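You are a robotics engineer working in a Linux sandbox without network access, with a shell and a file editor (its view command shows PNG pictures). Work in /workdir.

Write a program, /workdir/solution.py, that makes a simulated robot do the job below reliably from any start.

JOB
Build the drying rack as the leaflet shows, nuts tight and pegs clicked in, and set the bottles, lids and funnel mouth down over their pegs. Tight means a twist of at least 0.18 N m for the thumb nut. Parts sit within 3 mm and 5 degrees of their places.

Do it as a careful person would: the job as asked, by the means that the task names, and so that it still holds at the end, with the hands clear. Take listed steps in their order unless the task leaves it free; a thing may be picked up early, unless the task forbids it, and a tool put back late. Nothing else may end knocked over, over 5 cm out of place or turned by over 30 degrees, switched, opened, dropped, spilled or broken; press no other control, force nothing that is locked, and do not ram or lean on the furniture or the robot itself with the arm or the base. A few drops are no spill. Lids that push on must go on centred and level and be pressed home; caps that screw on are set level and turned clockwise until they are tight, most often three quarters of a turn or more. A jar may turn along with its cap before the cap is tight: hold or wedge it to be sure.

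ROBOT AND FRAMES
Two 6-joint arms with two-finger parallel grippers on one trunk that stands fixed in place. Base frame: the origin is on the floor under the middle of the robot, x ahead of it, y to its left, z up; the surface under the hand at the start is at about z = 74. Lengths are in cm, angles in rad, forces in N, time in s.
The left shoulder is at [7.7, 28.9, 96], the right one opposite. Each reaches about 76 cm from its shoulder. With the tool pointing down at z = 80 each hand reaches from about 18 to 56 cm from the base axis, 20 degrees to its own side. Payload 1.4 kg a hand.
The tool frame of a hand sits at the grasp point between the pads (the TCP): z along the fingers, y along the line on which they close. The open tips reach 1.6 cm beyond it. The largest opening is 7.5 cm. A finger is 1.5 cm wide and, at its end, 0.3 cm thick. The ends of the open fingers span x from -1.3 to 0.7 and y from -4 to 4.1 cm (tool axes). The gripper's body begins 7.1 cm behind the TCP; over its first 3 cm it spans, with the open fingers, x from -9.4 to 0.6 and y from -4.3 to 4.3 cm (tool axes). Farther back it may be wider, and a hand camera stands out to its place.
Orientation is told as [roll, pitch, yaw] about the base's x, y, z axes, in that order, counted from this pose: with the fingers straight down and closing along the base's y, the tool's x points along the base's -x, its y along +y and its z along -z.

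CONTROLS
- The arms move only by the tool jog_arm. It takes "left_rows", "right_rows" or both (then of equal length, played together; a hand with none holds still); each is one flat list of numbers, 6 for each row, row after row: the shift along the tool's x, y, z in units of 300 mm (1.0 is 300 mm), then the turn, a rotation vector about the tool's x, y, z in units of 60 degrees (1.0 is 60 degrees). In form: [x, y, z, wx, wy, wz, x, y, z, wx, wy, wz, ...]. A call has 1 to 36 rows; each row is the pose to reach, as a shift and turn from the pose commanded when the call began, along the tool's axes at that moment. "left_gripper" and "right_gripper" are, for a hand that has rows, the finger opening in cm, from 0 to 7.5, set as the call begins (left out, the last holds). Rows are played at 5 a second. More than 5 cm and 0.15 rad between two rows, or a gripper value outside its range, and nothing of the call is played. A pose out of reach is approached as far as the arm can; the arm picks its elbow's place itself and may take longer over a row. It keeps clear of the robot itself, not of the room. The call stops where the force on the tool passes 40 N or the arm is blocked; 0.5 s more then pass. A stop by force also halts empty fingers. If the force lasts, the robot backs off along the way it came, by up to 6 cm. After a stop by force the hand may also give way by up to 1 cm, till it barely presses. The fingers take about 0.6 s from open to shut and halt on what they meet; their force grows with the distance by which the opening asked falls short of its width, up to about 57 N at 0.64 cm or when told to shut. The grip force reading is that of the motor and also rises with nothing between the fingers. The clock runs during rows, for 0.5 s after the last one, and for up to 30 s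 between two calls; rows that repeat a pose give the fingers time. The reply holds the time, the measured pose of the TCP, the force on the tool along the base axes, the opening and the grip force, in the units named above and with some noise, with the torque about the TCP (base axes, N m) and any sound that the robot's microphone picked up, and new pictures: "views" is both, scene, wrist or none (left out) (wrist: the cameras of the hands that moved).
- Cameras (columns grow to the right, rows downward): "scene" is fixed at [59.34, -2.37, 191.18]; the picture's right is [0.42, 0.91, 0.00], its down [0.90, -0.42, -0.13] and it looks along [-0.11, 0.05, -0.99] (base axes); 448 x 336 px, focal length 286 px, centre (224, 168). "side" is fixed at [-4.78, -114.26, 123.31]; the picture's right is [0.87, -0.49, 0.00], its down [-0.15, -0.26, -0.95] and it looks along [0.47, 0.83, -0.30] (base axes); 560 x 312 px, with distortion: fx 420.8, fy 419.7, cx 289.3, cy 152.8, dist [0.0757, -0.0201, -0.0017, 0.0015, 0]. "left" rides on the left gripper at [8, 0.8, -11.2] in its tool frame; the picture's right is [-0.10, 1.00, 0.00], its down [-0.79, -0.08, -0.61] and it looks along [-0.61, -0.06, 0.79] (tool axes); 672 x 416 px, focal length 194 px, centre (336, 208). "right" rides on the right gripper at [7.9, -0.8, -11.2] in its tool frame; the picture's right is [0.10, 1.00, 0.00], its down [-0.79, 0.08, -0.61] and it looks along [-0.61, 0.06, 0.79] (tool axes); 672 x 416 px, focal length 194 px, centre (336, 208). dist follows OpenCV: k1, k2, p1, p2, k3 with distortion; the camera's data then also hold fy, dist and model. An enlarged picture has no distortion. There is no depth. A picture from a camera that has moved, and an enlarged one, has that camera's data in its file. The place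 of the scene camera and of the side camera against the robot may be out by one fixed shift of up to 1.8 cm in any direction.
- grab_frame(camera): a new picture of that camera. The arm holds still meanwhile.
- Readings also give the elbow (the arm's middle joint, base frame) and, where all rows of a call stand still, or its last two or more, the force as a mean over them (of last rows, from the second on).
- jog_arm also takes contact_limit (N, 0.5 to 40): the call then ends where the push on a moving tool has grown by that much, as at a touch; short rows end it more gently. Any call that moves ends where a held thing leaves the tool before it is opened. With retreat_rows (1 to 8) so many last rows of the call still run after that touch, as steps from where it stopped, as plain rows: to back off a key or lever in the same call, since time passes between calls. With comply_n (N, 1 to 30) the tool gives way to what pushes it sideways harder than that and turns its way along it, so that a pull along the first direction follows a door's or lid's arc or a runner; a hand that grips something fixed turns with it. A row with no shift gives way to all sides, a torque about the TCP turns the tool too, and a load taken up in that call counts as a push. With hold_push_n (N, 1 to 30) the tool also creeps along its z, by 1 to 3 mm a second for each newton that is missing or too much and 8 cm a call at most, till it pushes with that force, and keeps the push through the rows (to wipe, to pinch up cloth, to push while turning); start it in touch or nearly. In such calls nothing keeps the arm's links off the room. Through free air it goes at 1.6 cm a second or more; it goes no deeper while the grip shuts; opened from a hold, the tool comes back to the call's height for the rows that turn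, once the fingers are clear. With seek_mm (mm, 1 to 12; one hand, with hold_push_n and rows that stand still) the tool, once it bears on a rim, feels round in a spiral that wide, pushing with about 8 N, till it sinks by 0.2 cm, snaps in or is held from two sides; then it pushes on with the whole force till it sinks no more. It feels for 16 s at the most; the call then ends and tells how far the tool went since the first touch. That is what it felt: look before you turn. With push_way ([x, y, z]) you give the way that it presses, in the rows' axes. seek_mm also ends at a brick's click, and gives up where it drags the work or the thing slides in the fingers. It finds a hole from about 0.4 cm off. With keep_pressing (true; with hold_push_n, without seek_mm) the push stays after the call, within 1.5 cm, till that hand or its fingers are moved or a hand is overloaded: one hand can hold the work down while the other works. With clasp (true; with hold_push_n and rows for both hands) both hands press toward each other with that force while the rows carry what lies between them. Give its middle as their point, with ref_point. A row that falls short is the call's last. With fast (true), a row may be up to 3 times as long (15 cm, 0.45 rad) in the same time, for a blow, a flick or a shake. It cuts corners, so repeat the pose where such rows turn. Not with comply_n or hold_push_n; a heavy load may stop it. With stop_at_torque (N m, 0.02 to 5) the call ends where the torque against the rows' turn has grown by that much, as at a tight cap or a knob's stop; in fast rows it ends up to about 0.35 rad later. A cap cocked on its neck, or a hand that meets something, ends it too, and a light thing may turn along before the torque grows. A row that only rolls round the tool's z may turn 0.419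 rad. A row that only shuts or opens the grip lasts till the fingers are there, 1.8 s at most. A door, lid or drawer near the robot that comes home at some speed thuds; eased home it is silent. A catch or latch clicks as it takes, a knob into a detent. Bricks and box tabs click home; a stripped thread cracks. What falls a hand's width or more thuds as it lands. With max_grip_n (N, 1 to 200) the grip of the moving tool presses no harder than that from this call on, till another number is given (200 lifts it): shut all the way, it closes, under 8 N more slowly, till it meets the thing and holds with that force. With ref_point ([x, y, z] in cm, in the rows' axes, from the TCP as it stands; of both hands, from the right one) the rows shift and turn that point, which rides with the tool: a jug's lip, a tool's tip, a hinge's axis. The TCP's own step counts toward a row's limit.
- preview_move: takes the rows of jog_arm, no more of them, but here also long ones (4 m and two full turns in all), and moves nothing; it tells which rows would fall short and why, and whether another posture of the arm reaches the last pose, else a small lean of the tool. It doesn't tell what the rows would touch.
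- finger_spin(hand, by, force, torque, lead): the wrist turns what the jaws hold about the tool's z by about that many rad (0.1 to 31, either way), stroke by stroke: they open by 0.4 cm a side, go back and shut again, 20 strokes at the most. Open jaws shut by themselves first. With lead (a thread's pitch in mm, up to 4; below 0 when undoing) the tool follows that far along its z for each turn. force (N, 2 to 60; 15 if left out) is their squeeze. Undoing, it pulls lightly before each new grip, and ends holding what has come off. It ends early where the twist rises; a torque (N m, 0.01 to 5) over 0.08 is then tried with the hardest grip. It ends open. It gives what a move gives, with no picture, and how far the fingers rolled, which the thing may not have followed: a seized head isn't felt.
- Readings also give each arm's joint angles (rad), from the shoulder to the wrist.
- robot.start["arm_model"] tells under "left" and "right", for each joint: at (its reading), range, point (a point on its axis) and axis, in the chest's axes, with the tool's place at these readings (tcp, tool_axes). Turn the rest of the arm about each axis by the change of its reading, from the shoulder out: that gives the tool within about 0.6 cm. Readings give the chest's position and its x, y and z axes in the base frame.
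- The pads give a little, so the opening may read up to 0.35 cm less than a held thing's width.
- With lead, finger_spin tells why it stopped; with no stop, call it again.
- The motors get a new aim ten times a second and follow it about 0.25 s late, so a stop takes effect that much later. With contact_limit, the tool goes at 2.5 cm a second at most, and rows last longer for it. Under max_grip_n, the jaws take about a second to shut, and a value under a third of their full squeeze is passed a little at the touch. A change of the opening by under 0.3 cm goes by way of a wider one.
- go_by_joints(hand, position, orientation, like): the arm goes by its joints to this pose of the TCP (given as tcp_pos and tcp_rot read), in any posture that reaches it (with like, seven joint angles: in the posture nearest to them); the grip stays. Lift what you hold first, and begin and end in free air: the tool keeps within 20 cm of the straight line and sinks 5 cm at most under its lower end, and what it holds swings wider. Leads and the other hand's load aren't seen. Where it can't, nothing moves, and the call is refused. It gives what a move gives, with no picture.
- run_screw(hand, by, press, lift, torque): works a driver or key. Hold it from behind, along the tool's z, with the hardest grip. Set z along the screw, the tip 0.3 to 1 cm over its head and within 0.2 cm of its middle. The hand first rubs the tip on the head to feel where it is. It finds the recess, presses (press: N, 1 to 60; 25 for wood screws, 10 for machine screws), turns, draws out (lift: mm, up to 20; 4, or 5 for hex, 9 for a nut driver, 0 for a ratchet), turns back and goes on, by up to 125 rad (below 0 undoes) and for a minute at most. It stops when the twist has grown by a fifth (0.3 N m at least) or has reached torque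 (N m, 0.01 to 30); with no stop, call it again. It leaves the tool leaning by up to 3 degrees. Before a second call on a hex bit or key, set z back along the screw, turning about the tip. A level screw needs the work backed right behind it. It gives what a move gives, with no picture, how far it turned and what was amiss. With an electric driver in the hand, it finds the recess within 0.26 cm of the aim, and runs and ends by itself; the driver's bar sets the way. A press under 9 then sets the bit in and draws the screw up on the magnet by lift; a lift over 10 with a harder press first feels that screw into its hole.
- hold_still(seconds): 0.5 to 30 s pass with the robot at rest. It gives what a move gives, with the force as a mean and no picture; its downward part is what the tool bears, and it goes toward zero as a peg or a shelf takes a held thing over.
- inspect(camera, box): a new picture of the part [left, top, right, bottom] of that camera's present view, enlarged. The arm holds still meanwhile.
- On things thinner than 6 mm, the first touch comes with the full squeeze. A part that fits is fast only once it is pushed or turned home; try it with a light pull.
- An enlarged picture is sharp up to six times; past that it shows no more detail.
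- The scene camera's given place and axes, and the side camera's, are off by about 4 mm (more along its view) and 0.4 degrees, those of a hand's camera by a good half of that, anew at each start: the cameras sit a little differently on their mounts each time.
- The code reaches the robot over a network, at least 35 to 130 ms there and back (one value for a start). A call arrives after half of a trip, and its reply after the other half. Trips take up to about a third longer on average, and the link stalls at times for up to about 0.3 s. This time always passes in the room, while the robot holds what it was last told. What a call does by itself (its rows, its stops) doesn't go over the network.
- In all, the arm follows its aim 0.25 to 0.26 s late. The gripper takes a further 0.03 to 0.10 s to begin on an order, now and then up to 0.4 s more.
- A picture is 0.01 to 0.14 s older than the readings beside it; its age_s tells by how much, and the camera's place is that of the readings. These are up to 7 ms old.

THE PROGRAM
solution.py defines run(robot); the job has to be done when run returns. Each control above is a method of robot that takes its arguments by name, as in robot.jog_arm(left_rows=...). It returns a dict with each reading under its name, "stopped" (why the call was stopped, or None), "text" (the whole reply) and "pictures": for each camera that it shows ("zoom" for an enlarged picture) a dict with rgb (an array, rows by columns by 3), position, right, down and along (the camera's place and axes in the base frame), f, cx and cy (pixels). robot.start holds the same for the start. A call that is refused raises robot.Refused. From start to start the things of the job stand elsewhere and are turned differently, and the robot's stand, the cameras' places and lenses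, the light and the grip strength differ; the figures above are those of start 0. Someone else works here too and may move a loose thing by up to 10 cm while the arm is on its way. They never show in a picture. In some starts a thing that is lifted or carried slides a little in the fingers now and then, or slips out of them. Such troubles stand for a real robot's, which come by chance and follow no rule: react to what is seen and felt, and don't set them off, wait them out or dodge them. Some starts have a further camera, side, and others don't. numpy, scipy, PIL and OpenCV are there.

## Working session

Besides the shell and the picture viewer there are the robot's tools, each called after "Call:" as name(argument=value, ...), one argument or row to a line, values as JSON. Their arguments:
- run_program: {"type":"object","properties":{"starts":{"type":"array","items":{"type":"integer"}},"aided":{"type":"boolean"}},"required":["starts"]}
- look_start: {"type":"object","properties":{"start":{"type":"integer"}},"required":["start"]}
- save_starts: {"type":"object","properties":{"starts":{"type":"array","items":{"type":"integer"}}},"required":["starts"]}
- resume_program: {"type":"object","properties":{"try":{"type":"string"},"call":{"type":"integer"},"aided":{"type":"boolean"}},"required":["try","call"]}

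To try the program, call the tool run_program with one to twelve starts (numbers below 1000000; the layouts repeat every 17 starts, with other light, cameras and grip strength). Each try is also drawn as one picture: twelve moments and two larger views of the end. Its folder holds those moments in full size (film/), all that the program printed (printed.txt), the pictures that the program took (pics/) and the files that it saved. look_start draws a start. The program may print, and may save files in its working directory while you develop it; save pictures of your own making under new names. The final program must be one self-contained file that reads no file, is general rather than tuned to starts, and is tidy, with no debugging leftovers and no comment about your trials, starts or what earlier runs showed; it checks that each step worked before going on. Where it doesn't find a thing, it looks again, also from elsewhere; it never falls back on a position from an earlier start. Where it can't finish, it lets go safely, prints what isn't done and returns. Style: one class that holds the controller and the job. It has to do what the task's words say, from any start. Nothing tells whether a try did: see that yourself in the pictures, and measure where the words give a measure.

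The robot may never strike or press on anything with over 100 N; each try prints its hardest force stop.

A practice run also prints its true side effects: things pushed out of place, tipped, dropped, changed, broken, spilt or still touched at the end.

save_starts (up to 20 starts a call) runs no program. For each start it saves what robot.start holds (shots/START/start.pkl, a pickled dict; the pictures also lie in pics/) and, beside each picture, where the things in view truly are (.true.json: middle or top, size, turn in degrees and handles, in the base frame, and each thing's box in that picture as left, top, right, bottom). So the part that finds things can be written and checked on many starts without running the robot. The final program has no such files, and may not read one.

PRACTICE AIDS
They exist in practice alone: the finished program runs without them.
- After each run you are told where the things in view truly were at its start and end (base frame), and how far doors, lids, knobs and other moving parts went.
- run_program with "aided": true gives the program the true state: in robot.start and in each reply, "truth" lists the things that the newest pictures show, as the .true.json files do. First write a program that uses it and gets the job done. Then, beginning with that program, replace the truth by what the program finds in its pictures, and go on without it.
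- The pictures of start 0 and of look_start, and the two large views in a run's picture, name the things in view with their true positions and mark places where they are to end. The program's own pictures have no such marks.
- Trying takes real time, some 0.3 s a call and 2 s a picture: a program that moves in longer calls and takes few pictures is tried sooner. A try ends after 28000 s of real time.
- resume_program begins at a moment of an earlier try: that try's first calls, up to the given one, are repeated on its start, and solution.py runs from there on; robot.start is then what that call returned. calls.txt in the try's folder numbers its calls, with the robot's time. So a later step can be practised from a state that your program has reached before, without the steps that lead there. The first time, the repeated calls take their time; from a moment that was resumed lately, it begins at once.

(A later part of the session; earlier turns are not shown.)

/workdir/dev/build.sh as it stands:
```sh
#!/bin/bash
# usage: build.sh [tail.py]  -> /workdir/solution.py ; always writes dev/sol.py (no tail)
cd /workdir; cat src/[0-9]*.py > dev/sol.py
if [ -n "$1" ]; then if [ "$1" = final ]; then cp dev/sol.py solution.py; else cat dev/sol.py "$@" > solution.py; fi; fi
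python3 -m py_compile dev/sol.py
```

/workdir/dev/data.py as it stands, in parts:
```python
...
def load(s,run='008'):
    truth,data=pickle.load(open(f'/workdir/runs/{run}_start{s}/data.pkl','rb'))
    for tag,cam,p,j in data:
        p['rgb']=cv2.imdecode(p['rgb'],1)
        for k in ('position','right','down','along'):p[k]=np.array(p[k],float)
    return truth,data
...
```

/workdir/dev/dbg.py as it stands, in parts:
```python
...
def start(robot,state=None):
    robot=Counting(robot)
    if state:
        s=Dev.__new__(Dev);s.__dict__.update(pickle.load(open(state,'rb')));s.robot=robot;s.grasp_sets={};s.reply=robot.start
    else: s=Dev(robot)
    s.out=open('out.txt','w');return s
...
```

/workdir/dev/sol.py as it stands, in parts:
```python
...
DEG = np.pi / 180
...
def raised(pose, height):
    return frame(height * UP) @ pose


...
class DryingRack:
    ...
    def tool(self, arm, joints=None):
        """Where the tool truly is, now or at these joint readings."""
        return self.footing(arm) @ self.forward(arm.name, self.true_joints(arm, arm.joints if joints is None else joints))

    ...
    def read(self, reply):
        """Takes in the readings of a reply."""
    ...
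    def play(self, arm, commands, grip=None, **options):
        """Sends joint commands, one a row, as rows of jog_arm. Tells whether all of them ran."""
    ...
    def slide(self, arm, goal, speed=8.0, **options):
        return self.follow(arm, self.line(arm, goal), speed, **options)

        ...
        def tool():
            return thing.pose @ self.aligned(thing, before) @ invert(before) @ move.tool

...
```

```bash
cd /workdir; for s in 1 3 13; do echo == $s; cat runs/009_start$s/out.txt; ls runs/009_start$s/dbg; done
```

```text
== 1
[28s c2 #39] travel left 1 2.0
[53s c2 #68] travel right 1 2.0
[56s c10 #69] calibrated 25 0.52 [array([-0.15,  0.02, -0.74, -0.64, -0.68, -3.8 ]), array([ 0.25,  0.3 , -0.02,  1.85, -0.9 , -0.22])]
[56s c14 #69] calibrated 30 0.535 [array([-0.11, -0.06, -0.65, -0.59, -0.76, -3.76]), array([ 0.29,  0.42, -0.4 ,  2.17, -0.91, -0.15])]
[56s c15 #69] leaflet [np.float64(0.08), np.float64(0.1), np.float64(0.5), np.float64(0.51), np.float64(0.08), np.float64(0.14)] [18.34  0.22  0.01]
[56s c16 #69] funnel 0 0 [59.75 45.75] [59.82 45.88 74.41] [-0.   -0.05  1.  ] 5 426 0.46
[56s c16 #69] lid 0 0 [53.5  47.75] [52.97 47.06 73.91] [0.02 0.02 1.  ] 5 537 0.61
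[56s c16 #69] lid 0 1 [33.75 46.75] [33.51 46.12 74.  ] [-0.02 -0.    1.  ] 5 550 0.56
[56s c16 #69] lid 0 2 [26.25 40.75] [26.15 40.24 74.01] [-0.01 -0.03  1.  ] 5 494 0.54
[56s c16 #69] bottle 0 3 [ 35.5 -36.5] [ 39.72 -35.95  76.65] [-1.  0. -0.] 5 398 0.53
[56s c16 #69] bottle 0 4 [ 35.25 -44.  ] [ 39.68 -43.61  76.66] [-1.   -0.   -0.01] 5 382 0.58
[56s c16 #69] bottle 0 5 [ 35.5  -28.75] [ 39.73 -28.31  76.67] [-1.  0. -0.] 5 419 0.53
[56s c16 #69] nut 0 0 [16. 34.] [15.01 34.41 74.1 ] [-0.01 -0.04  1.  ] 3 172 0.2
[56s c16 #69] nut 0 1 [ 73.75 -46.  ] [ 73.63 -45.89  74.18] [ 0.09 -0.04  1.  ] 5 350 0.64
[56s c16 #69] nut 0 3 [ 12.   -49.75] [ 10.85 -49.77  74.62] [-0.02  0.01  1.  ] 2 95 0.12
[56s c16 #69] nut 0 5 [ 27.5  -39.75] [ 27.63 -40.15  74.23] [-0.18  0.11  0.98] 5 342 0.56
[56s c17 #69] short peg 0 1 [ 25.75 -47.25] [ 25.66 -46.97  74.08] [-0.02 -0.01  1.  ] 5 278 0.58
[56s c17 #69] short peg 0 2 [ 32.75 -22.25] [ 32.82 -22.25  74.04] [ 0.01 -0.01  1.  ] 5 266 0.56
[56s c17 #69] short peg 0 3 [ 72.   -38.25] [ 71.91 -38.16  74.02] [-0.06  0.01  1.  ] 5 325 0.55
[56s c17 #69] long peg 0 0 [ 48.25 -48.25] [ 47.82 -48.23  74.21] [-0.02 -0.07  1.  ] 5 369 0.23
[56s c17 #69] long peg 0 1 [63. 40.] [63.11 40.82 74.31] [0.01 0.08 1.  ] 5 348 0.1
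[56s c17 #69] long peg 0 2 [ 64.75 -34.75] [ 64.8  -34.6   74.16] [-0.03 -0.    1.  ] 5 372 0.47
[56s c17 #69] long peg 0 3 [ 58.5  -52.25] [ 58.76 -52.76  74.23] [ 0.05 -0.04  1.  ] 5 339 0.42
[56s c17 #69] long peg 0 4 [ 52.25 -52.  ] [ 52.83 -53.25  73.89] [-0.01  0.01  1.  ] 5 367 0.49
[56s c17 #69] long peg 0 5 [63. 16.] [63.98 16.85 74.55] [0.02 0.04 1.  ] 5 377 0.19
[56s c18 #69] long peg 0 6 [ 62.75 -24.  ] [ 63.45 -23.6   74.47] [ 0.08 -0.03  1.  ] 5 378 0.25
[56s c18 #69] long peg 0 7 [ 28.25 -42.  ] [ 27.61 -42.4   74.29] [-0.03  0.02  1.  ] 5 321 0.23
[56s c18 #69] long peg 0 8 [29.25 16.  ] [29.45 16.37 74.66] [ 0.01 -0.02  1.  ] 5 304 0.25
[56s c18 #69] long peg 0 9 [29.25 40.  ] [28.81 40.75 74.23] [ 0.   -0.01  1.  ] 5 332 0.16
[56s c18 #69] long peg 0 10 [ 62.5  -46.75] [ 63.7  -46.87  74.36] [0.01 0.04 1.  ] 5 370 0.13
[56s c18 #69] long peg 0 11 [ 29.   -23.75] [ 29.33 -24.08  74.69] [-0.04  0.    1.  ] 5 310 0.19
[56s c18 #69] long peg 0 12 [ 28.75 -47.  ] [ 27.53 -47.21  74.01] [-0.02  0.03  1.  ] 5 307 0.16
[56s c18 #69] long peg 0 13 [ 31.25 -23.75] [ 31.12 -23.35  74.  ] [-0.03  0.    1.  ] 5 319 0.18
[56s c19 #69] long peg 0 17 [ 43.75 -46.  ] [ 43.76 -46.32  74.17] [ 0.06 -0.    1.  ] 5 382 0.19
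[56s c19 #69] long peg 0 22 [67.   17.75] [68.08 17.79 74.15] [ 0.35 -0.01  0.94] 5 410 0.44
[56s c19 #69] SAVED survey call 69
[56s c19 #69] stand [0. 0. 0.] [0. 0. 1.]
[56s c19 #69] pan [48.67 -3.16 74.  ] [-0. -0.  1.]
[56s c19 #69] deck [46.44 23.44 75.81] [-0.  0.  1.]
[56s c19 #69] block [ 48.65 -35.78  75.95] [0. 0. 1.]
[56s c19 #69] tray [46.46 28.24 74.  ] [0. 0. 1.]
[56s c19 #69] tray [ 45.95 -35.78  74.  ] [0. 0. 1.]
[56s c19 #69] leaflet [67.02 -2.94 74.  ] [-0.  0.  1.]
[56s c19 #69] funnel [59.82 45.88 74.41] [-0.   -0.05  1.  ]
[56s c19 #69] lid [52.97 47.06 73.91] [0.02 0.02 1.  ]
[56s c19 #69] lid [33.51 46.12 74.  ] [-0.02 -0.    1.  ]
[56s c19 #69] lid [26.15 40.24 74.01] [-0.01 -0.03  1.  ]
[56s c19 #69] bottle [ 39.72 -35.95  76.65] [-1.  0. -0.]
[56s c19 #69] bottle [ 39.68 -43.61  76.66] [-1.   -0.   -0.01]
[56s c19 #69] bottle [ 39.73 -28.31  76.67] [-1.  0. -0.]
[56s c19 #69] nut [ 73.63 -45.89  74.18] [ 0.09 -0.04  1.  ]
[56s c19 #69] nut [ 27.63 -40.15  74.23] [-0.18  0.11  0.98]
[56s c19 #69] short peg [ 25.66 -46.97  74.08] [-0.02 -0.01  1.  ]
[56s c19 #69] short peg [ 32.82 -22.25  74.04] [ 0.01 -0.01  1.  ]
[56s c19 #69] short peg [ 71.91 -38.16  74.02] [-0.06  0.01  1.  ]
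[56s c19 #69] long peg [ 64.8  -34.6   74.16] [-0.03 -0.    1.  ]
[56s c19 #69] long peg [ 58.76 -52.76  74.23] [ 0.05 -0.04  1.  ]
[56s c19 #69] long peg [ 52.83 -53.25  73.89] [-0.01  0.01  1.  ]
[56s c19 #69] long peg [68.08 17.79 74.15] [ 0.35 -0.01  0.94]
[56s c19 #69] travel left 1 2.0
[77s c20 #71]   (1) examine deck score 0.87 75 moved [ 0.15  0.   -0.06 -0.13  0.23 -0.15]
[80s c20 #74]   (2) examine deck score 0.88 83 moved [ 0.06 -0.07 -0.01  0.06 -0.    0.  ]
[82s c20 #76] at grasp [ 0.04 -0.04  0.01  0.15  0.1  -0.23]
[84s c20 #78] shut 1.16 1.0 54.7
[86s c20 #80]   (3) gauge deck score 0.9 80 moved [ 0.04  0.08 -0.02 -0.09 -0.01  0.12]
[86s c20 #80] travel left 2 2.0
[91s c20 #83]   (4) gauge deck score 0.88 81 moved [-0.    0.   -0.   -0.    0.04 -0.01]
[91s c20 #84]   (5) scene deck score 0.6 150 moved [-0.1   0.11  0.08 -0.05 -0.06  0.17]
[91s c20 #84] deck miss [-0.3   0.19 -0.29  0.54  1.06  0.29]
[93s c20 #86]   (6) gauge deck score 0.88 81 moved [ 0.1  -0.11 -0.08  0.03  0.08 -0.19]
[93s c20 #87]   (7) scene deck score 0.6 150 moved [-0.09  0.12  0.08 -0.06 -0.05  0.02]
[93s c20 #87] deck miss [ 0.14  0.02  0.08  0.2  -0.03  0.16]
[94s c20 #89]   (8) gauge deck score 0.89 81 moved [ 0.09 -0.13 -0.08  0.01  0.05 -0.  ]
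[94s c20 #90]   (9) scene deck score 0.59 149 moved [-0.12  0.14  0.08 -0.06 -0.05  0.15]
[94s c20 #90] deck miss [ 0.22 -0.03  0.12 -0.31 -0.73  0.13]
[95s c20 #92]   (10) gauge deck score 0.89 81 moved [ 0.12 -0.13 -0.07  0.05  0.06 -0.16]
[95s c20 #93]   (11) scene deck score 0.63 149 moved [-0.13  0.17  0.06 -0.05 -0.03  0.12]
[95s c20 #93] deck miss [-0.14  0.07  0.12  0.15  0.33 -0.08]
[96s c21 #95]   (12) gauge deck score 0.89 81 moved [ 0.13 -0.17 -0.06  0.04  0.04 -0.12]
[96s c21 #96]   (13) scene deck score 0.62 151 moved [-0.14  0.16  0.07 -0.04 -0.05  0.13]
[96s c21 #96] deck miss [ 0.06 -0.02  0.12 -0.05 -0.03  0.12]
[98s c21 #97] deck down 2.0 [ 0.14 -0.1   2.55 -0.37 -0.28  0.23] [ 4.4 -2.9  1.3] ]
chest position: [0.02, 0.0, 96.01]
chest axes: [[1.0, 0.0, 0.0], [0.0, 1.0, 0.0], [0.0, 0.0, 1.0]]
[99s c21 #98] deck down 1.0 [ 0.23 -0.06  2.46 -0.22 -0.63  0.35] [ 2.9 -0.9  4.5]  position: [0.01, 0.0, 96.01]
chest axes: [[1.0, 0.0, 0.0001], [0.0, 1.0, 0.0], [-0.0001, 0.0, 1.0]]
[101s c21 #99] deck down 0.0 [ 0.24 -0.09  2.43 -0.28 -0.63  0.22] [ 5.9 -2.8  8.3] t position: [0.0, 0.0, 96.01]
chest axes: [[1.0, 0.0, 0.0002], [0.0, 1.0, 0.0], [-0.0002, 0.0, 1.0]]
[104s c21 #100] deck down -0.3 [ 0.25 -0.11  2.41 -0.4  -0.77  0.26] [ 3.7 -1.5  8.6] ion: [0.0, 0.0, 96.01]
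chest axes: [[1.0, 0.0, 0.0002], [0.0, 1.0, -0.0001], [-0.0002, 0.0001, 1.0]]
[107s c21 #103]   (14) seated deck score 0.3 153 moved [-0.06  0.19 -1.59  0.31  0.82 -0.38]
[107s c21 #103] SAVED deck call 103
[107s c21 #103] END
001.jpg
001.pkl
002.jpg
002.pkl
003.jpg
003.pkl
004.jpg
004.pkl
005.jpg
005.pkl
006.jpg
006.pkl
007.jpg
007.pkl
008.jpg
008.pkl
009.jpg
009.pkl
010.jpg
010.pkl
011.jpg
011.pkl
012.jpg
012.pkl
013.jpg
013.pkl
014.jpg
014.pkl
== 3
[31s c2 #39] travel left 1 2.0
[56s c2 #68] travel right 1 2.0
[61s c10 #69] calibrated 24 0.628 [array([-0.7 ,  0.27, -0.5 , -0.73,  2.29,  0.43]), array([ 0.26,  0.11, -0.48, -0.3 , -0.5 ,  0.07])]
[61s c14 #69] calibrated 30 0.62 [array([-0.72,  0.24, -0.58, -0.64,  2.38,  0.37]), array([ 0.31,  0.4 , -0.58, -0.32, -0.49,  0.08])]
[61s c16 #69] leaflet [np.float64(0.09), np.float64(0.1), np.float64(0.5), np.float64(0.51), np.float64(0.05), np.float64(0.11)] [18.73 -2.39  0.01]
[61s c16 #69] funnel 0 0 [65.   51.75] [64.84 51.72 74.65] [-0.01  0.02  1.  ] 5 450 0.38
[61s c16 #69] funnel 0 3 [ 62.5 -68.5] [ 62.58 -68.53  74.34] [-0.01 -0.    1.  ] 5 480 0.0
[61s c16 #69] funnel 0 4 [ 38.75 -15.5 ] [ 38.6  -15.34  74.05] [0.05 0.01 1.  ] 5 426 0.02
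[61s c16 #69] funnel 0 5 [ 38.   -23.25] [ 38.29 -22.96  74.17] [ 0. -0.  1.] 5 436 0.02
[61s c16 #69] funnel 0 6 [34.   36.75] [34.61 36.89 74.24] [-0.02  0.02  1.  ] 5 323 0.04
[61s c17 #69] funnel 0 7 [ 66.   -10.75] [ 64.5  -11.21  74.4 ] [-0.02 -0.    1.  ] 5 456 0.05
[61s c17 #69] funnel 1 0 [65.   51.75] [63.04 51.02 76.6 ] [ 0.95  0.32 -0.04] 5 450 0.26
[61s c18 #69] funnel 1 3 [ 62.5 -68.5] [ 63.   -68.57  77.02] [-1.   -0.05  0.02] 5 474 0.01
[61s c19 #69] funnel 1 4 [ 38.75 -15.5 ] [ 38.25 -14.3   76.98] [ 0.83 -0.55  0.02] 5 485 0.05
[61s c19 #69] funnel 1 5 [ 38.   -23.25] [ 37.39 -24.2   76.98] [0.85 0.49 0.17] 5 479 0.05
[61s c20 #69] funnel 1 6 [34.   36.75] [33.56 36.88 81.35] [-0.04  0.02 -1.  ] 5 428 0.08
[61s c21 #69] funnel 1 7 [ 66.   -10.75] [ 65.94 -11.96  76.75] [0.49 0.81 0.32] 5 484 0.07
[61s c21 #69] lid 0 0 [64.25 62.25] [63.71 61.44 74.02] [ 0. -0.  1.] 5 550 0.59
[61s c21 #69] lid 0 1 [31.   36.75] [31.04 36.71 74.  ] [ 0.   -0.03  1.  ] 5 550 0.59
[61s c21 #69] lid 0 2 [44.75 52.  ] [44.42 51.21 74.65] [ 0.   -0.01  1.  ] 5 508 0.68
[61s c21 #69] bottle 0 3 [ 60.75 -11.  ] [ 65.3  -11.17  77.61] [-1.   -0.01  0.03] 5 376 0.08
[61s c21 #69] bottle 0 4 [ 39.  -19.5] [ 43.36 -19.15  76.72] [-1.   -0.   -0.01] 5 392 0.59
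[61s c22 #69] bottle 0 5 [ 39. -27.] [ 43.36 -26.77  76.71] [-1.   -0.   -0.01] 5 369 0.58
[61s c22 #69] bottle 0 6 [ 38.75 -11.75] [ 43.36 -11.53  76.71] [-1. -0. -0.] 5 424 0.57
[61s c22 #69] nut 0 0 [21.25 49.5 ] [21.7  49.2  74.32] [ 0.02 -0.05  1.  ] 4 280 0.08
[61s c22 #69] nut 0 1 [ 69.5 -21. ] [ 69.47 -20.94  74.16] [ 0.1 -0.   1. ] 5 338 0.58
[61s c22 #69] nut 0 2 [12.   -2.25] [12.04 -2.77 74.46] [-0.   -0.01  1.  ] 2 128 0.02
[61s c22 #69] nut 0 4 [ 60.  -18.5] [ 60.04 -18.4   74.7 ] [-0.   -0.01  1.  ] 5 331 0.62
[61s c22 #69] short peg 0 0 [65.25 51.5 ] [65.86 51.1  74.35] [-0.02  0.05  1.  ] 5 304 0.08
[61s c22 #69] short peg 0 1 [ 62.5  -29.25] [ 62.25 -29.    74.73] [-0.06  0.03  1.  ] 5 303 0.59
[61s c22 #69] short peg 0 2 [ 65.5  -10.75] [ 65.15 -10.55  74.73] [-0.11 -0.07  0.99] 5 294 0.58
[61s c22 #69] short peg 0 3 [38.    3.75] [38.08  3.87 74.14] [ 0.01 -0.03  1.  ] 5 292 0.6
[61s c22 #69] long peg 0 0 [67.5  56.75] [66.8  57.73 74.4 ] [-0.02 -0.04  1.  ] 5 366 0.11
[61s c22 #69] long peg 0 1 [67.75 -2.5 ] [68.26 -2.16 74.18] [-0.04 -0.03  1.  ] 5 333 0.47
[61s c23 #69] long peg 0 2 [39.75 -1.25] [39.76 -1.19 74.1 ] [-0. -0.  1.] 5 320 0.52
[61s c23 #69] long peg 0 3 [67.5  32.75] [67.44 32.46 74.57] [ 0.06 -0.05  1.  ] 5 384 0.17
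[61s c23 #69] long peg 0 4 [33.75  4.75] [33.73  5.24 74.13] [-0.01  0.01  1.  ] 5 344 0.51
[61s c23 #69] long peg 0 5 [ 56.5  -35.25] [ 56.56 -35.07  74.05] [-0.01  0.01  1.  ] 5 338 0.42
[61s c24 #69] SAVED survey call 69
[61s c24 #69] stand [0. 0. 0.] [0. 0. 1.]
[61s c24 #69] pan [53.69 12.02 73.99] [-0.  0.  1.]
[61s c24 #69] deck [51.13 40.32 75.81] [-0.  0.  1.]
[61s c24 #69] block [ 52.35 -18.94  75.95] [ 0. -0.  1.]
[61s c24 #69] tray [51.12 45.12 74.  ] [0. 0. 1.]
[61s c24 #69] tray [ 49.65 -18.95  74.  ] [0. 0. 1.]
[61s c24 #69] leaflet [72.42  9.64 74.  ] [-0.  0.  1.]
[61s c24 #69] lid [63.71 61.44 74.02] [ 0. -0.  1.]
[61s c24 #69] lid [31.04 36.71 74.  ] [ 0.   -0.03  1.  ]
[61s c24 #69] lid [44.42 51.21 74.65] [ 0.   -0.01  1.  ]
[61s c24 #69] bottle [ 43.36 -19.15  76.72] [-1.   -0.   -0.01]
[61s c24 #69] bottle [ 43.36 -26.77  76.71] [-1.   -0.   -0.01]
[61s c24 #69] bottle [ 43.36 -11.53  76.71] [-1. -0. -0.]
[61s c24 #69] nut [ 69.47 -20.94  74.16] [ 0.1 -0.   1. ]
[61s c24 #69] nut [ 60.04 -18.4   74.7 ] [-0.   -0.01  1.  ]
[61s c24 #69] short peg [ 62.25 -29.    74.73] [-0.06  0.03  1.  ]
[61s c24 #69] short peg [ 65.15 -10.55  74.73] [-0.11 -0.07  0.99]
[61s c24 #69] short peg [38.08  3.87 74.14] [ 0.01 -0.03  1.  ]
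[61s c24 #69] long peg [68.26 -2.16 74.18] [-0.04 -0.03  1.  ]
[61s c24 #69] long peg [39.76 -1.19 74.1 ] [-0. -0.  1.]
[61s c24 #69] long peg [33.73  5.24 74.13] [-0.01  0.01  1.  ]
[61s c24 #69] long peg [ 56.56 -35.07  74.05] [-0.01  0.01  1.  ]
[61s c24 #69] travel left 1 2.0
[86s c24 #71]   (1) examine deck score 0.86 107 moved [ 0.03 -0.06 -0.04 -0.03  0.03 -0.08]
[88s c24 #74]   (2) examine deck score 0.83 80 moved [-0.03  0.01  0.01  0.    0.01  0.1 ]
[90s c24 #76] at grasp [ 0.04 -0.07 -0.05  0.   -0.16  0.04]
[93s c24 #78] shut 1.17 1.0 50.0
[95s c24 #80]   (3) gauge deck score 0.88 95 moved [ 0.05  0.08  0.04  0.05 -0.03 -0.03]
[95s c24 #80] travel left 2 2.0
[100s c24 #83]   (4) gauge deck score 0.88 95 moved [-0.    0.   -0.    0.01  0.07 -0.02]
[100s c24 #84]   (5) scene deck score 0.68 125 moved [-0.08  0.12  0.06 -0.01 -0.01  0.01]
[100s c24 #84] deck miss [ 0.06 -0.06 -0.13  0.28  0.16  0.23]
[102s c24 #86]   (6) gauge deck score 0.88 95 moved [ 0.08 -0.12 -0.06 -0.02 -0.01  0.  ]
[102s c24 #87]   (7) scene deck score 0.66 123 moved [-0.12  0.11  0.05 -0.02 -0.01 -0.08]
[102s c24 #87] deck miss [ 0.34 -0.15  0.43 -0.28 -0.84  0.22]
[103s c25 #89]   (8) gauge deck score 0.88 95 moved [ 0.12 -0.11 -0.05  0.03  0.01  0.08]
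[103s c25 #90]   (9) scene deck score 0.67 122 moved [-0.11  0.06  0.04 -0.03 -0.01 -0.14]
[103s c25 #90] deck miss [-0.12  0.12  0.17 -0.06  0.19 -0.05]
[104s c25 #92]   (10) gauge deck score 0.88 95 moved [ 0.11 -0.06 -0.04  0.03  0.04  0.14]
[104s c25 #93]   (11) scene deck score 0.66 123 moved [-0.15  0.13  0.05 -0.02 -0.01 -0.02]
[104s c25 #93] deck miss [-0.01  0.07 -0.04  0.04  0.14  0.12]
[106s c25 #95]   (12) gauge deck score 0.88 95 moved [ 0.15 -0.12 -0.05  0.03 -0.    0.02]
[106s c25 #96]   (13) scene deck score 0.63 123 moved [-0.07  0.21  0.07  0.   -0.02  0.08]
[106s c25 #96] deck miss [-0.02 -0.14 -0.01  0.08 -0.2  -0.22]
[108s c25 #97] deck down 2.0 [ 0.36  0.04  2.46 -0.07 -0.66  0.36] [ 4.8 -0.7 -0.7] 
chest position: [0.01, 0.01, 95.99]
chest axes: [[1.0, 0.0, 0.0], [0.0, 1.0, 0.0], [0.0, 0.0, 1.0]]
[109s c25 #98] deck down 1.0 [ 0.41  0.01  2.36 -0.01 -0.71  0.21] [-3.2  1.2  2.8] position: [-0.0, 0.01, 95.99]
chest axes: [[1.0, 0.0, 0.0001], [0.0, 1.0, 0.0], [-0.0001, 0.0, 1.0]]
[111s c25 #99] deck down 0.0 [ 0.44 -0.02  2.32  0.05 -1.15  0.29] [ 4.9 -0.2  7.9] osition: [-0.01, 0.01, 95.99]
chest axes: [[1.0, 0.0, 0.0002], [0.0, 1.0, 0.0], [-0.0002, 0.0, 1.0]]
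[113s c25 #100] deck down -0.3 [ 0.47 -0.06  2.28  0.05 -1.14  0.17] [0.6 0.5 7.9] osition: [-0.01, 0.01, 95.99]
chest axes: [[1.0, 0.0, 0.0002], [0.0, 1.0, 0.0], [-0.0002, 0.0, 1.0]]
[116s c25 #103]   (14) seated deck score 0.34 128 moved [ 0.1   0.07 -1.96  0.06  0.82 -0.09]
[116s c25 #103] SAVED deck call 103
[116s c25 #103] END
001.jpg
001.pkl
002.jpg
002.pkl
003.jpg
003.pkl
004.jpg
004.pkl
005.jpg
005.pkl
006.jpg
006.pkl
007.jpg
007.pkl
008.jpg
008.pkl
009.jpg
009.pkl
010.jpg
010.pkl
011.jpg
011.pkl
012.jpg
012.pkl
013.jpg
013.pkl
014.jpg
014.pkl
== 13
[28s c2 #39] travel left 1 2.0
[52s c2 #68] travel right 1 2.0
[55s c10 #69] calibrated 26 0.984 [array([ 0.66, -0.21,  0.53,  1.3 , -2.13,  3.93]), array([ 0.24,  0.2 , -2.39, -3.75, -0.24, -1.44])]
[55s c14 #69] calibrated 32 0.646 [array([ 0.66,  0.25,  0.11,  1.56, -2.14,  3.96]), array([ 0.26,  0.1 , -2.17, -3.99, -0.35, -1.44])]
[55s c16 #69] leaflet [np.float64(0.09), np.float64(0.12), np.float64(0.46), np.float64(0.46), np.float64(0.07), np.float64(0.15)] [21.09  2.88  0.01]
[55s c16 #69] funnel 0 0 [55.5 36. ] [55.27 36.03 74.73] [ 0.02 -0.03  1.  ] 5 441 0.45
[55s c16 #69] lid 0 0 [62.5 49.5] [61.79 48.96 73.92] [0.02 0.01 1.  ] 5 473 0.54
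[55s c16 #69] lid 0 1 [30.25  6.  ] [30.06  5.79 74.09] [0.01 0.02 1.  ] 5 522 0.51
[55s c16 #69] lid 0 2 [44.   36.25] [43.46 35.61 74.64] [-0.02 -0.03  1.  ] 5 527 0.54
[55s c16 #69] bottle 0 1 [ 31.75 -44.  ] [ 35.43 -43.54  76.7 ] [-1.   -0.01 -0.02] 5 408 0.44
[55s c17 #69] bottle 0 2 [ 31.75 -36.5 ] [ 35.42 -35.88  76.71] [-1.   -0.   -0.01] 5 397 0.43
[55s c17 #69] bottle 0 5 [ 31.25 -28.5 ] [ 35.41 -28.24  76.7 ] [-1.    0.   -0.01] 5 420 0.48
[55s c17 #69] nut 0 0 [ 57. -17.] [ 57.06 -17.1   74.23] [0.08 0.04 1.  ] 5 353 0.57
[55s c17 #69] nut 0 1 [ 12.   -27.75] [ 12.   -27.75  74.3 ] [0. 0. 1.] 0 0 0.0
[55s c17 #69] nut 0 2 [ 52.5 -46. ] [ 52.56 -46.2   74.33] [-0.11  0.13  0.98] 5 328 0.53
[55s c17 #69] short peg 0 1 [ 52.25 -35.25] [ 51.8  -35.13  74.78] [-0.1   0.02  0.99] 5 277 0.56
[55s c17 #69] short peg 0 2 [ 21.   -24.75] [ 21.13 -24.85  74.  ] [ 0.02 -0.01  1.  ] 5 257 0.58
[55s c17 #69] short peg 0 3 [ 26.75 -19.75] [ 26.85 -19.7   74.02] [-0.   -0.05  1.  ] 5 269 0.54
[55s c17 #69] long peg 0 0 [58.5 40.5] [59.52 40.64 74.55] [0.02 0.05 1.  ] 5 338 0.09
[55s c17 #69] long peg 0 1 [ 58.75 -33.75] [ 58.26 -33.49  74.69] [-0.01  0.    1.  ] 5 361 0.41
[55s c18 #69] long peg 0 2 [ 22.5 -13. ] [ 22.72 -12.68  74.26] [-0.03  0.08  1.  ] 5 294 0.37
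[55s c18 #69] long peg 0 3 [ 21.   -38.25] [ 20.96 -38.6   74.1 ] [-0.01 -0.01  1.  ] 5 358 0.44
[55s c18 #69] long peg 0 4 [ 40.5  -51.75] [ 41.01 -53.12  74.  ] [-0.01  0.01  1.  ] 5 356 0.46
[55s c18 #69] SAVED survey call 69
[55s c18 #69] stand [0. 0. 0.] [0. 0. 1.]
[55s c18 #69] pan [44.19 -3.02 73.99] [-0.  0.  1.]
[55s c18 #69] deck [41.7  24.63 75.81] [-0.  0.  1.]
[55s c18 #69] block [ 44.37 -35.65  75.95] [ 0. -0.  1.]
[55s c18 #69] tray [41.81 29.42 74.  ] [0. 0. 1.]
[55s c18 #69] tray [ 41.67 -35.66  74.  ] [0. 0. 1.]
[55s c18 #69] leaflet [65.28 -0.15 74.  ] [-0.    0.01  1.  ]
[55s c18 #69] funnel [55.27 36.03 74.73] [ 0.02 -0.03  1.  ]
[55s c18 #69] lid [61.79 48.96 73.92] [0.02 0.01 1.  ]
[55s c18 #69] lid [30.06  5.79 74.09] [0.01 0.02 1.  ]
[55s c18 #69] lid [43.46 35.61 74.64] [-0.02 -0.03  1.  ]
[55s c18 #69] bottle [ 35.43 -43.54  76.7 ] [-1.   -0.01 -0.02]
[55s c18 #69] bottle [ 35.42 -35.88  76.71] [-1.   -0.   -0.01]
[55s c18 #69] bottle [ 35.41 -28.24  76.7 ] [-1.    0.   -0.01]
[55s c18 #69] nut [ 57.06 -17.1   74.23] [0.08 0.04 1.  ]
[55s c18 #69] nut [ 52.56 -46.2   74.33] [-0.11  0.13  0.98]
[55s c18 #69] short peg [ 51.8  -35.13  74.78] [-0.1   0.02  0.99]
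[55s c18 #69] short peg [ 21.13 -24.85  74.  ] [ 0.02 -0.01  1.  ]
[55s c18 #69] short peg [ 26.85 -19.7   74.02] [-0.   -0.05  1.  ]
[55s c18 #69] long peg [ 58.26 -33.49  74.69] [-0.01  0.    1.  ]
[55s c18 #69] long peg [ 22.72 -12.68  74.26] [-0.03  0.08  1.  ]
[55s c18 #69] long peg [ 20.96 -38.6   74.1 ] [-0.01 -0.01  1.  ]
[55s c18 #69] long peg [ 41.01 -53.12  74.  ] [-0.01  0.01  1.  ]
[55s c19 #69] travel left 1 2.0
[75s c19 #71]   (1) examine deck score 0.77 110 moved [-0.05  0.01  0.01 -0.05  0.08  0.04]
[77s c19 #74]   (2) examine deck score 0.76 84 moved [ 0.    0.04  0.03 -0.08 -0.2  -0.06]
[80s c19 #77] at grasp [ 0.04  0.04 -0.04  0.17 -0.12  0.01]
[82s c19 #79] shut 1.16 1.0 57.8
[84s c19 #81]   (3) gauge deck score 0.81 97 moved [0.04 0.03 0.02 0.16 0.07 0.  ]
[84s c19 #81] travel left 1 2.0
[89s c19 #84]   (4) gauge deck score 0.89 97 moved [-0.   -0.   -0.01 -0.    0.07 -0.05]
[89s c19 #85]   (5) scene deck score 0.57 146 moved [-0.11 -0.02  0.07  0.   -0.04 -0.03]
[89s c19 #85] deck miss [ 0.07  0.11 -0.15  0.17  0.16  0.15]
[91s c19 #87]   (6) gauge deck score 0.89 97 moved [ 0.11  0.02 -0.07  0.02  0.02  0.03]
[91s c19 #88]   (7) scene deck score 0.57 143 moved [-0.09 -0.07  0.07 -0.   -0.04 -0.05]
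[91s c19 #88] deck miss [ 0.16  0.02  0.13 -0.31 -0.22  0.57]
[92s c19 #90]   (8) gauge deck score 0.88 97 moved [ 0.09  0.07 -0.07 -0.01  0.05  0.05]
[92s c19 #91]   (9) scene deck score 0.61 145 moved [-0.14 -0.01  0.04 -0.02 -0.03 -0.09]
[92s c19 #91] deck miss [ 0.04 -0.05  0.23  0.09 -0.06  0.08]
[93s c19 #92] deck down 2.0 [-0.07  0.06  2.21 -0.09  0.11  0.03] [-2.9  3.1 -0.7] ]
chest position: [0.01, 0.01, 96.0]
chest axes: [[1.0, 0.0, 0.0], [0.0, 1.0, 0.0], [0.0, 0.0, 1.0]]
[95s c19 #93] deck down 1.0 [ 0.02 -0.    1.32 -0.09  0.11  0.07] [-1.3  0.6  1.4] ]
chest position: [0.01, 0.01, 96.0]
chest axes: [[1.0, 0.0, 0.0], [0.0, 1.0, 0.0], [0.0, 0.0, 1.0]]
[96s c19 #94] deck down 0.0 [ 0.03 -0.02  0.36 -0.2   0.05 -0.01] [0.9 0.2 0.5] ]
chest position: [0.01, 0.01, 96.0]
chest axes: [[1.0, 0.0, 0.0], [0.0, 1.0, 0.0], [0.0, 0.0, 1.0]]
[98s c19 #95] deck down -0.3 [ 0.02 -0.04  0.06 -0.21  0.16  0.01] [1.  0.4 0.2] ]
chest position: [0.01, 0.01, 96.0]
chest axes: [[1.0, 0.0, 0.0], [0.0, 1.0, 0.0], [0.0, 0.0, 1.0]]
[101s c20 #98]   (10) seated deck score 0.64 116 moved [0.13 0.03 0.07 0.06 0.21 0.08]
[101s c20 #98] SAVED deck call 98
[101s c20 #98] END
001.jpg
001.pkl
002.jpg
002.pkl
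003.jpg
003.pkl
004.jpg
004.pkl
005.jpg
005.pkl
006.jpg
006.pkl
007.jpg
007.pkl
008.jpg
008.pkl
009.jpg
009.pkl
010.jpg
010.pkl
```

```bash
cd /workdir; cat dev/mont.py; dev/py dev/mont.py /tmp/m.jpg 2 672 runs/009_start1/dbg/012.jpg runs/009_start1/dbg/013.jpg runs/009_start1/dbg/014.jpg runs/009_start13/dbg/010.jpg; ls runs/009_start1 runs/009_start1/film; tail -30 runs/009_start1/printed.txt
```

```text
import sys,glob
from PIL import Image,ImageDraw
out,cols,w=sys.argv[1],int(sys.argv[2]),int(sys.argv[3]);fs=sys.argv[4:]
ims=[Image.open(f).convert('RGB') for f in fs]
ims=[i.resize((w,int(i.height*w/i.width)),Image.LANCZOS) for i in ims]
h=max(i.height for i in ims);rows=(len(ims)+cols-1)//cols
m=Image.new('RGB',(w*cols,h*rows))
for k,(i,f) in enumerate(zip(ims,fs)):
    ImageDraw.Draw(i).text((3,3),f.split('/')[-1],fill=(255,0,255));m.paste(i,((k%cols)*w,(k//cols)*h))
m.save(out)
runs/009_start1:
calls.txt
dbg
film
film.png
out.txt
pics
printed.txt
solution.py
state_deck.pkl
state_survey.pkl
survey.pkl

runs/009_start1/film:
00_0s.png
01_6s.png
02_13s.png
03_19s.png
04_32s.png
05_37s.png
06_50s.png
07_56s.png
08_83s.png
09_90s.png
10_101s.png
11_107s.png
python3.13: can't open file '/workdir/dev/dev/mont.py': [Errno 2] No such file or directory
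```

View /tmp/m.jpg

```text
The path /tmp/m.jpg does not exist. Please provide a valid path.
```

```bash
cd /workdir; cat dev/py; python3 dev/mont.py /tmp/m.jpg 2 672 runs/009_start1/dbg/012.jpg runs/009_start1/dbg/013.jpg runs/009_start1/dbg/014.jpg runs/009_start13/dbg/010.jpg
```

```text
#!/bin/bash
cd /workdir/dev; OMP_NUM_THREADS=1 OPENBLAS_NUM_THREADS=1 PYTHONPATH=/workdir/dev:$PYTHONPATH python3 "$@"
```

View /tmp/m.jpg

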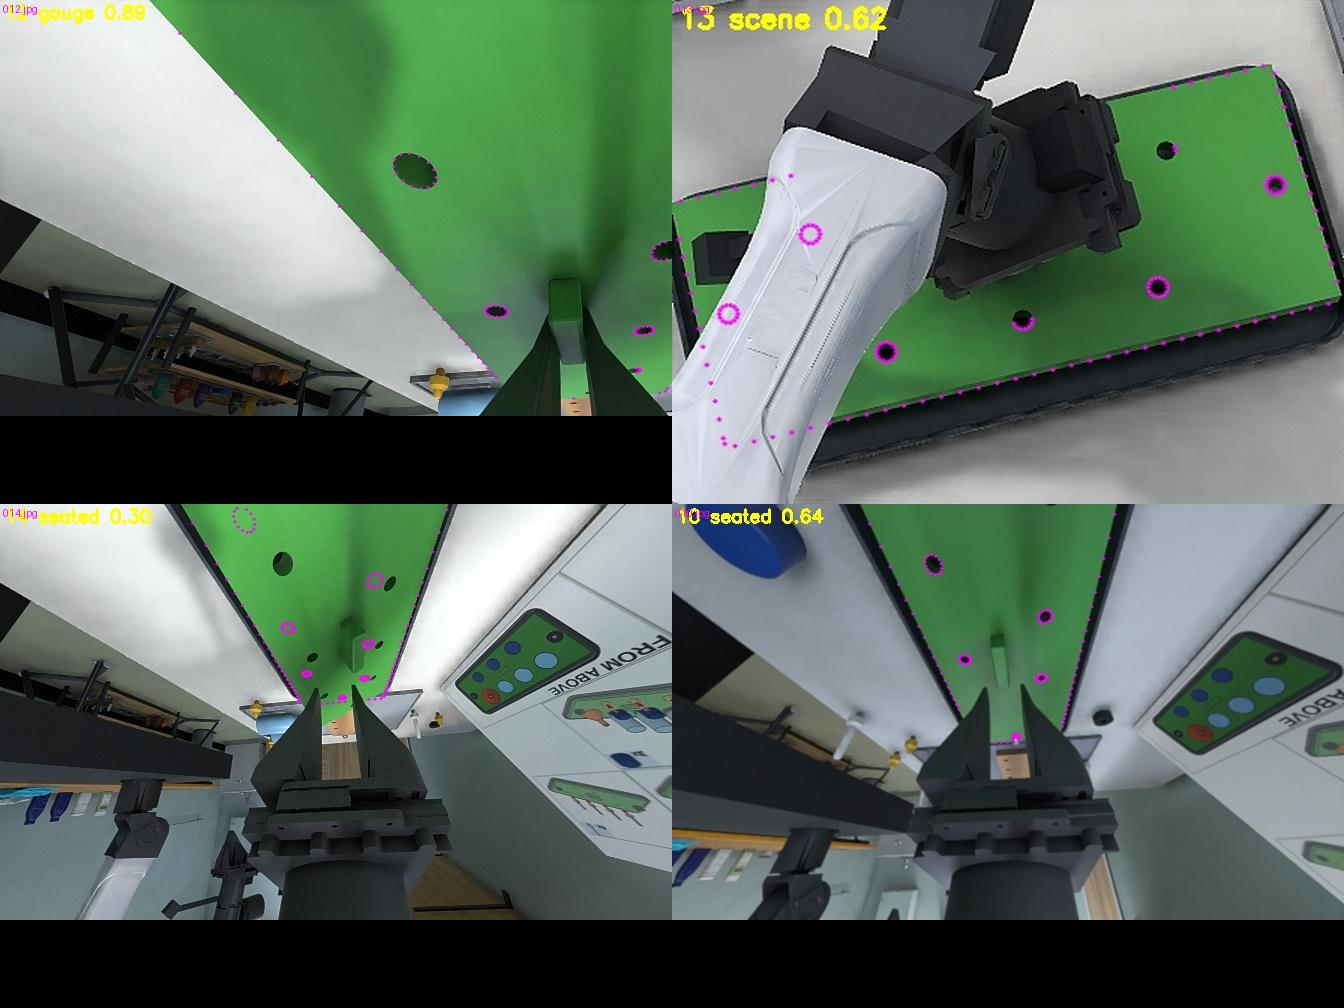

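```bash
cd /workdir; cat > dev/t_b.py <<'E'
def begin(robot): return start(robot,'/workdir/runs/009_start13/state_deck.pkl')
def steps(s):
    a=s.arms['left'];rng=np.random.default_rng(1);L=[]
    s.slide(a,raised(s.tool(a),5))
    base=a.command.copy();c=base.copy()
    for i in range(70):
        if i%7==6: s.read(s.robot.hold_still(seconds=2.0));n=0
        else:
            d=rng.normal(0,1,6)*DEG*rng.choice([.15,.5,1.2])
            if i%7 in(1,2,4): d=np.abs(d)*np.sign(last)*.3
            last=d;new=np.clip(c+d,base-2*DEG,base+2*DEG);n=int(rng.choice([1,3,5]))
            s.play(a,np.linspace(c,new,n+1)[1:]);c=new
        L.append((n,c.copy(),a.joints.copy(),a.force,a.moment,s.reply['time_s']))
    pickle.dump(L,open('L.pkl','wb'))
E
dev/build.sh dev/dbg.py dev/t_b.py; tail -5 runs/009_start13/calls.txt | cut -c1-300
```

```text
94 96.5 s jog_arm
95 97.7 s jog_arm
96 98.8 s jog_arm
97 100.6 s jog_arm
98 100.7 s grab_frame
```

Call:
resume_program(
  try="009_start13",
  call=98,
)

```text
start 13: the program ran to its end; ended at 203 s after 71 calls; force stops 0; side effects: none; picture: runs/010_start13/film.png
truly, at the start (base frame, cm): drip pan middle [43.6, -3.0, 76.0], turned -90.0 degrees; peg deck middle [41.2, 24.7, 76.2], turned -2.0 degrees; wide-mouth bottle middle [30.3, -28.1, 76.7], turned 90.0 degrees; deep lid middle [43.0, 35.7, 75.9], turned -16.0 degrees; wide-mouth bottle middle [30.3, -35.7, 76.7], turned 90.0 degrees; deep lid middle [61.4, 49.0, 75.3], turned -71.0 degrees; wide-mouth bottle middle [30.3, -43.3, 76.7], turned 90.0 degrees; deep lid middle [29.5, 6.0, 75.3], turned 129.0 degrees; small funnel middle [55.1, 36.2, 77.9], turned -95.0 degrees; thumb nut middle [51.6, -45.8, 75.4], turned 138.0 degrees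; thumb nut middle [56.6, -17.0, 74.8], turned -91.0 degrees; long peg middle [57.6, -33.4, 78.0], turned 42.0 degrees; long peg middle [22.1, -12.4, 77.4], turned -97.0 degrees; long peg middle [20.3, -38.3, 77.4], turned 174.0 degrees; long peg middle [40.2, -52.8, 77.4], turned -103.0 degrees; short peg middle [51.0, -35.0, 76.2], turned -97.0 degrees
truly, at the end (base frame, cm): drip pan middle [43.6, -3.0, 76.0], turned -90.0 degrees; peg deck middle [43.7, -3.0, 77.2], turned -90.0 degrees; wide-mouth bottle middle [30.3, -28.1, 76.7], turned 90.0 degrees; deep lid middle [43.0, 35.7, 75.9], turned -16.0 degrees; wide-mouth bottle middle [30.3, -35.7, 76.7], turned 90.0 degrees; deep lid middle [61.4, 49.0, 75.3], turned -71.0 degrees; wide-mouth bottle middle [30.3, -43.3, 76.7], turned 90.0 degrees; deep lid middle [29.5, 6.0, 75.3], turned 129.0 degrees; small funnel middle [55.1, 36.2, 77.9], turned -95.0 degrees; thumb nut middle [51.6, -45.8, 75.4], turned 138.0 degrees; thumb nut middle [56.6, -17.0, 74.8], turned -91.0 degrees; long peg middle [57.6, -33.4, 78.0], turned 42.0 degrees; long peg middle [22.1, -12.4, 77.4], turned -97.0 degrees; long peg middle [20.3, -38.3, 77.4], turned 174.0 degrees; long peg middle [40.2, -52.8, 77.4], turned -103.0 degrees; short peg middle [51.0, -35.0, 76.2], turned -97.0 degrees
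```

```bash
cd /workdir; cat > /tmp/a.py <<'E'
import pickle,numpy as np
np.set_printoptions(precision=2,suppress=True,linewidth=220)
L=pickle.load(open('/workdir/runs/010_start13/L.pkl','rb'))
C=np.degrees([l[1] for l in L]);Q=np.degrees([l[2] for l in L])
for i in range(1,36): print(L[i][0],'dc',C[i]-C[i-1],'dq',Q[i]-Q[i-1],'e',C[i]-Q[i])
from scipy.optimize import least_squares
for j in range(6):
    def f(p): return np.clip(Q[:-1,j],C[1:,j]-p[0]-p[1],C[1:,j]-p[0]+p[1])-Q[1:,j]
    e=(C-Q)[:,j];r=least_squares(f,[(e.max()+e.min())/2,np.ptp(e)/2.5]);print(j,r.x,'rms',r.fun.std().round(3),np.abs(r.fun).max().round(3))
E
dev/py /tmp/a.py
```

```text
5 dc [ 0.09  0.05  0.04 -0.    0.08  0.11] dq [ 0.16  0.06 -0.04  0.01 -0.04  0.15] e [-0.01 -0.78 -0.5   0.3   0.03  0.34]
5 dc [ 0.02  0.03  0.   -0.01  0.04  0.01] dq [ 0.02 -0.03  0.04 -0.05 -0.04  0.01] e [-0.01 -0.72 -0.54  0.33  0.11  0.34]
1 dc [-0.33  1.55  1.21 -1.79 -2.25 -0.21] dq [-0.23  0.27 -0.2  -0.85 -1.54 -0.08] e [-0.11  0.56  0.86 -0.6  -0.61  0.2 ]
5 dc [-0.08  0.08  0.7   0.    0.   -0.74] dq [-0.12  0.08  1.82 -0.73 -0.05 -0.09] e [-0.07  0.56 -0.26  0.12 -0.56 -0.44]
3 dc [ 0.1  -0.08 -0.25  0.03  0.02 -0.18] dq [ 0.09 -0.03  0.03 -0.    0.   -0.19] e [-0.05  0.51 -0.53  0.15 -0.55 -0.44]
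0 dc [0. 0. 0. 0. 0. 0.] dq [-0.01  0.02 -0.02 -0.01  0.   -0.01] e [-0.04  0.49 -0.52  0.16 -0.55 -0.43]
5 dc [-0.04 -0.47 -0.05  0.05  0.02 -0.25] dq [-0.07  0.07 -0.65  0.17 -0.15 -0.43] e [-0.01 -0.05  0.08  0.04 -0.38 -0.25]
5 dc [-0.04 -0.01 -0.04  0.03  0.02 -0.04] dq [ 0.02  0.   -0.01  0.01 -0.    0.02] e [-0.07 -0.07  0.06  0.06 -0.36 -0.31]
5 dc [-0.04 -0.   -0.06  0.01  0.   -0.01] dq [-0.02 -0.    0.01 -0.01  0.   -0.02] e [-0.09 -0.06 -0.01  0.08 -0.36 -0.31]
1 dc [-1.33  0.24 -0.56  0.28  0.91 -0.75] dq [-1.12  0.1  -1.04  0.91  0.21 -0.59] e [-0.3   0.08  0.48 -0.54  0.34 -0.47]
5 dc [-0.18  0.04 -0.12  0.11  0.04  0.  ] dq [-0.1   0.01 -0.18 -0.04 -0.12 -0.19] e [-0.38  0.11  0.53 -0.39  0.49 -0.28]
5 dc [-0.22 -0.13 -0.53  0.93  0.23  0.  ] dq [-0.3  -0.11  0.33 -0.07  0.19 -0.14] e [-0.31  0.1  -0.33  0.61  0.53 -0.14]
0 dc [0. 0. 0. 0. 0. 0.] dq [ 0.02 -0.01  0.07  0.01 -0.09  0.04] e [-0.33  0.1  -0.41  0.6   0.62 -0.18]
1 dc [ 1.06  0.58 -0.77 -0.    0.53  0.56] dq [0.34 0.   0.02 0.02 0.81 0.17] e [ 0.39  0.68 -1.2   0.58  0.34  0.21]
3 dc [ 0.09  0.   -0.09 -0.38  0.81  0.05] dq [ 0.28  0.1  -1.3   0.3   0.73  0.05] e [ 0.2   0.57  0.01 -0.1   0.42  0.21]
3 dc [ 0.06  0.   -0.03 -0.04  0.01  0.03] dq [ 0.04 -0.02  0.1  -0.07 -0.01  0.04] e [ 0.22  0.59 -0.12 -0.07  0.44  0.2 ]
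1 dc [ 0.46 -1.05 -1.5   2.1  -0.13 -0.64] dq [ 0.52 -0.07 -1.17  1.54 -0.06 -0.1 ] e [ 0.16 -0.39 -0.44  0.5   0.36 -0.34]
3 dc [ 0.03 -0.13  0.    0.   -0.11  0.  ] dq [ 0.    0.12 -0.75  0.61  0.03  0.05] e [ 0.19 -0.63  0.31 -0.11  0.23 -0.39]
1 dc [ 0.1   0.23  0.   -0.37  0.09  0.38] dq [ 0.09 -0.09 -0.03 -0.15  0.05 -0.02] e [ 0.2  -0.31  0.34 -0.32  0.27  0.02]
0 dc [0. 0. 0. 0. 0. 0.] dq [ 0.03 -0.02  0.06 -0.08  0.13 -0.03] e [ 0.17 -0.29  0.28 -0.24  0.14  0.05]
5 dc [-1.5   0.71  0.   -0.61 -0.42  0.64] dq [-1.1   0.09  0.1  -0.29 -0.17  0.35] e [-0.23  0.32  0.18 -0.56 -0.11  0.33]
1 dc [-0.04  0.03  0.   -0.05 -0.14  0.  ] dq [-0.02 -0.01  0.07 -0.08  0.03 -0.13] e [-0.26  0.36  0.11 -0.53 -0.29  0.47]
5 dc [-0.26  0.22  0.   -0.02 -0.18  0.15] dq [-0.29  0.11 -0.11 -0.09 -0.17  0.36] e [-0.23  0.47  0.22 -0.45 -0.3   0.26]
1 dc [ 0.51  0.    0.    1.   -0.71 -1.17] dq [ 0.07 -0.07  0.2   0.16 -0.55 -0.6 ] e [ 0.21  0.54  0.02  0.39 -0.46 -0.31]
5 dc [ 0.77  0.    0.    0.59 -0.42  0.  ] dq [ 0.67  0.01  0.2   0.82 -0.54 -0.03] e [ 0.31  0.53 -0.18  0.16 -0.35 -0.28]
1 dc [-0.    0.    0.   -0.76  0.28  0.84] dq [ 0.09  0.32 -0.69  0.28  0.02  0.12] e [ 0.22  0.2   0.51 -0.87 -0.09  0.44]
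0 dc [0. 0. 0. 0. 0. 0.] dq [ 0.05  0.    0.04 -0.05  0.   -0.01] e [ 0.17  0.2   0.47 -0.82 -0.09  0.45]
3 dc [ 2.37  0.    0.   -0.15 -0.09  0.13] dq [ 2.31 -0.14  0.64 -0.98 -0.09  0.41] e [ 0.23  0.34 -0.17 -0.   -0.09  0.17]
1 dc [ 0.06  0.    0.   -0.21 -0.42  0.23] dq [ 0.08 -0.03  0.01  0.01 -0.17  0.02] e [ 0.22  0.37 -0.18 -0.22 -0.34  0.38]
5 dc [ 0.02  0.    0.   -0.13 -0.04  0.05] dq [ 0.09  0.08 -0.12  0.08 -0.21  0.04] e [ 0.15  0.29 -0.07 -0.43 -0.17  0.39]
3 dc [ 0.1  -1.87  0.2  -0.55  1.47  1.15] dq [ 0.03 -0.36  0.15 -0.47  1.19  1.11] e [ 0.22 -1.21 -0.02 -0.51  0.11  0.44]
5 dc [ 0.   -0.07  0.05 -0.01  0.02  0.05] dq [ 0.   -0.05  0.08 -0.05 -0.07  0.1 ] e [ 0.22 -1.23 -0.05 -0.47  0.21  0.38]
5 dc [ 0.16 -1.28  0.45 -0.81 -0.03 -1.52] dq [ 0.23 -1.24  0.07 -0.74  0.02 -0.69] e [ 0.15 -1.26  0.33 -0.54  0.16 -0.45]
0 dc [0. 0. 0. 0. 0. 0.] dq [ 0.01 -0.02 -0.01  0.03 -0.    0.01] e [ 0.14 -1.24  0.34 -0.58  0.16 -0.46]
5 dc [-0.48 -0.15  0.25 -0.32 -0.12 -0.28] dq [-0.21 -0.26  0.06 -0.12 -0.04 -0.44] e [-0.13 -1.13  0.54 -0.78  0.08 -0.3 ]
0 [-0.01  0.25] rms 0.07 0.175
1 [-0.13  0.95] rms 0.12 0.463
2 [-0.01  0.29] rms 0.297 0.901
3 [-0.08  0.36] rms 0.222 0.829
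4 [-0.04  0.41] rms 0.101 0.263
5 [0.02 0.36] rms 0.091 0.248
```

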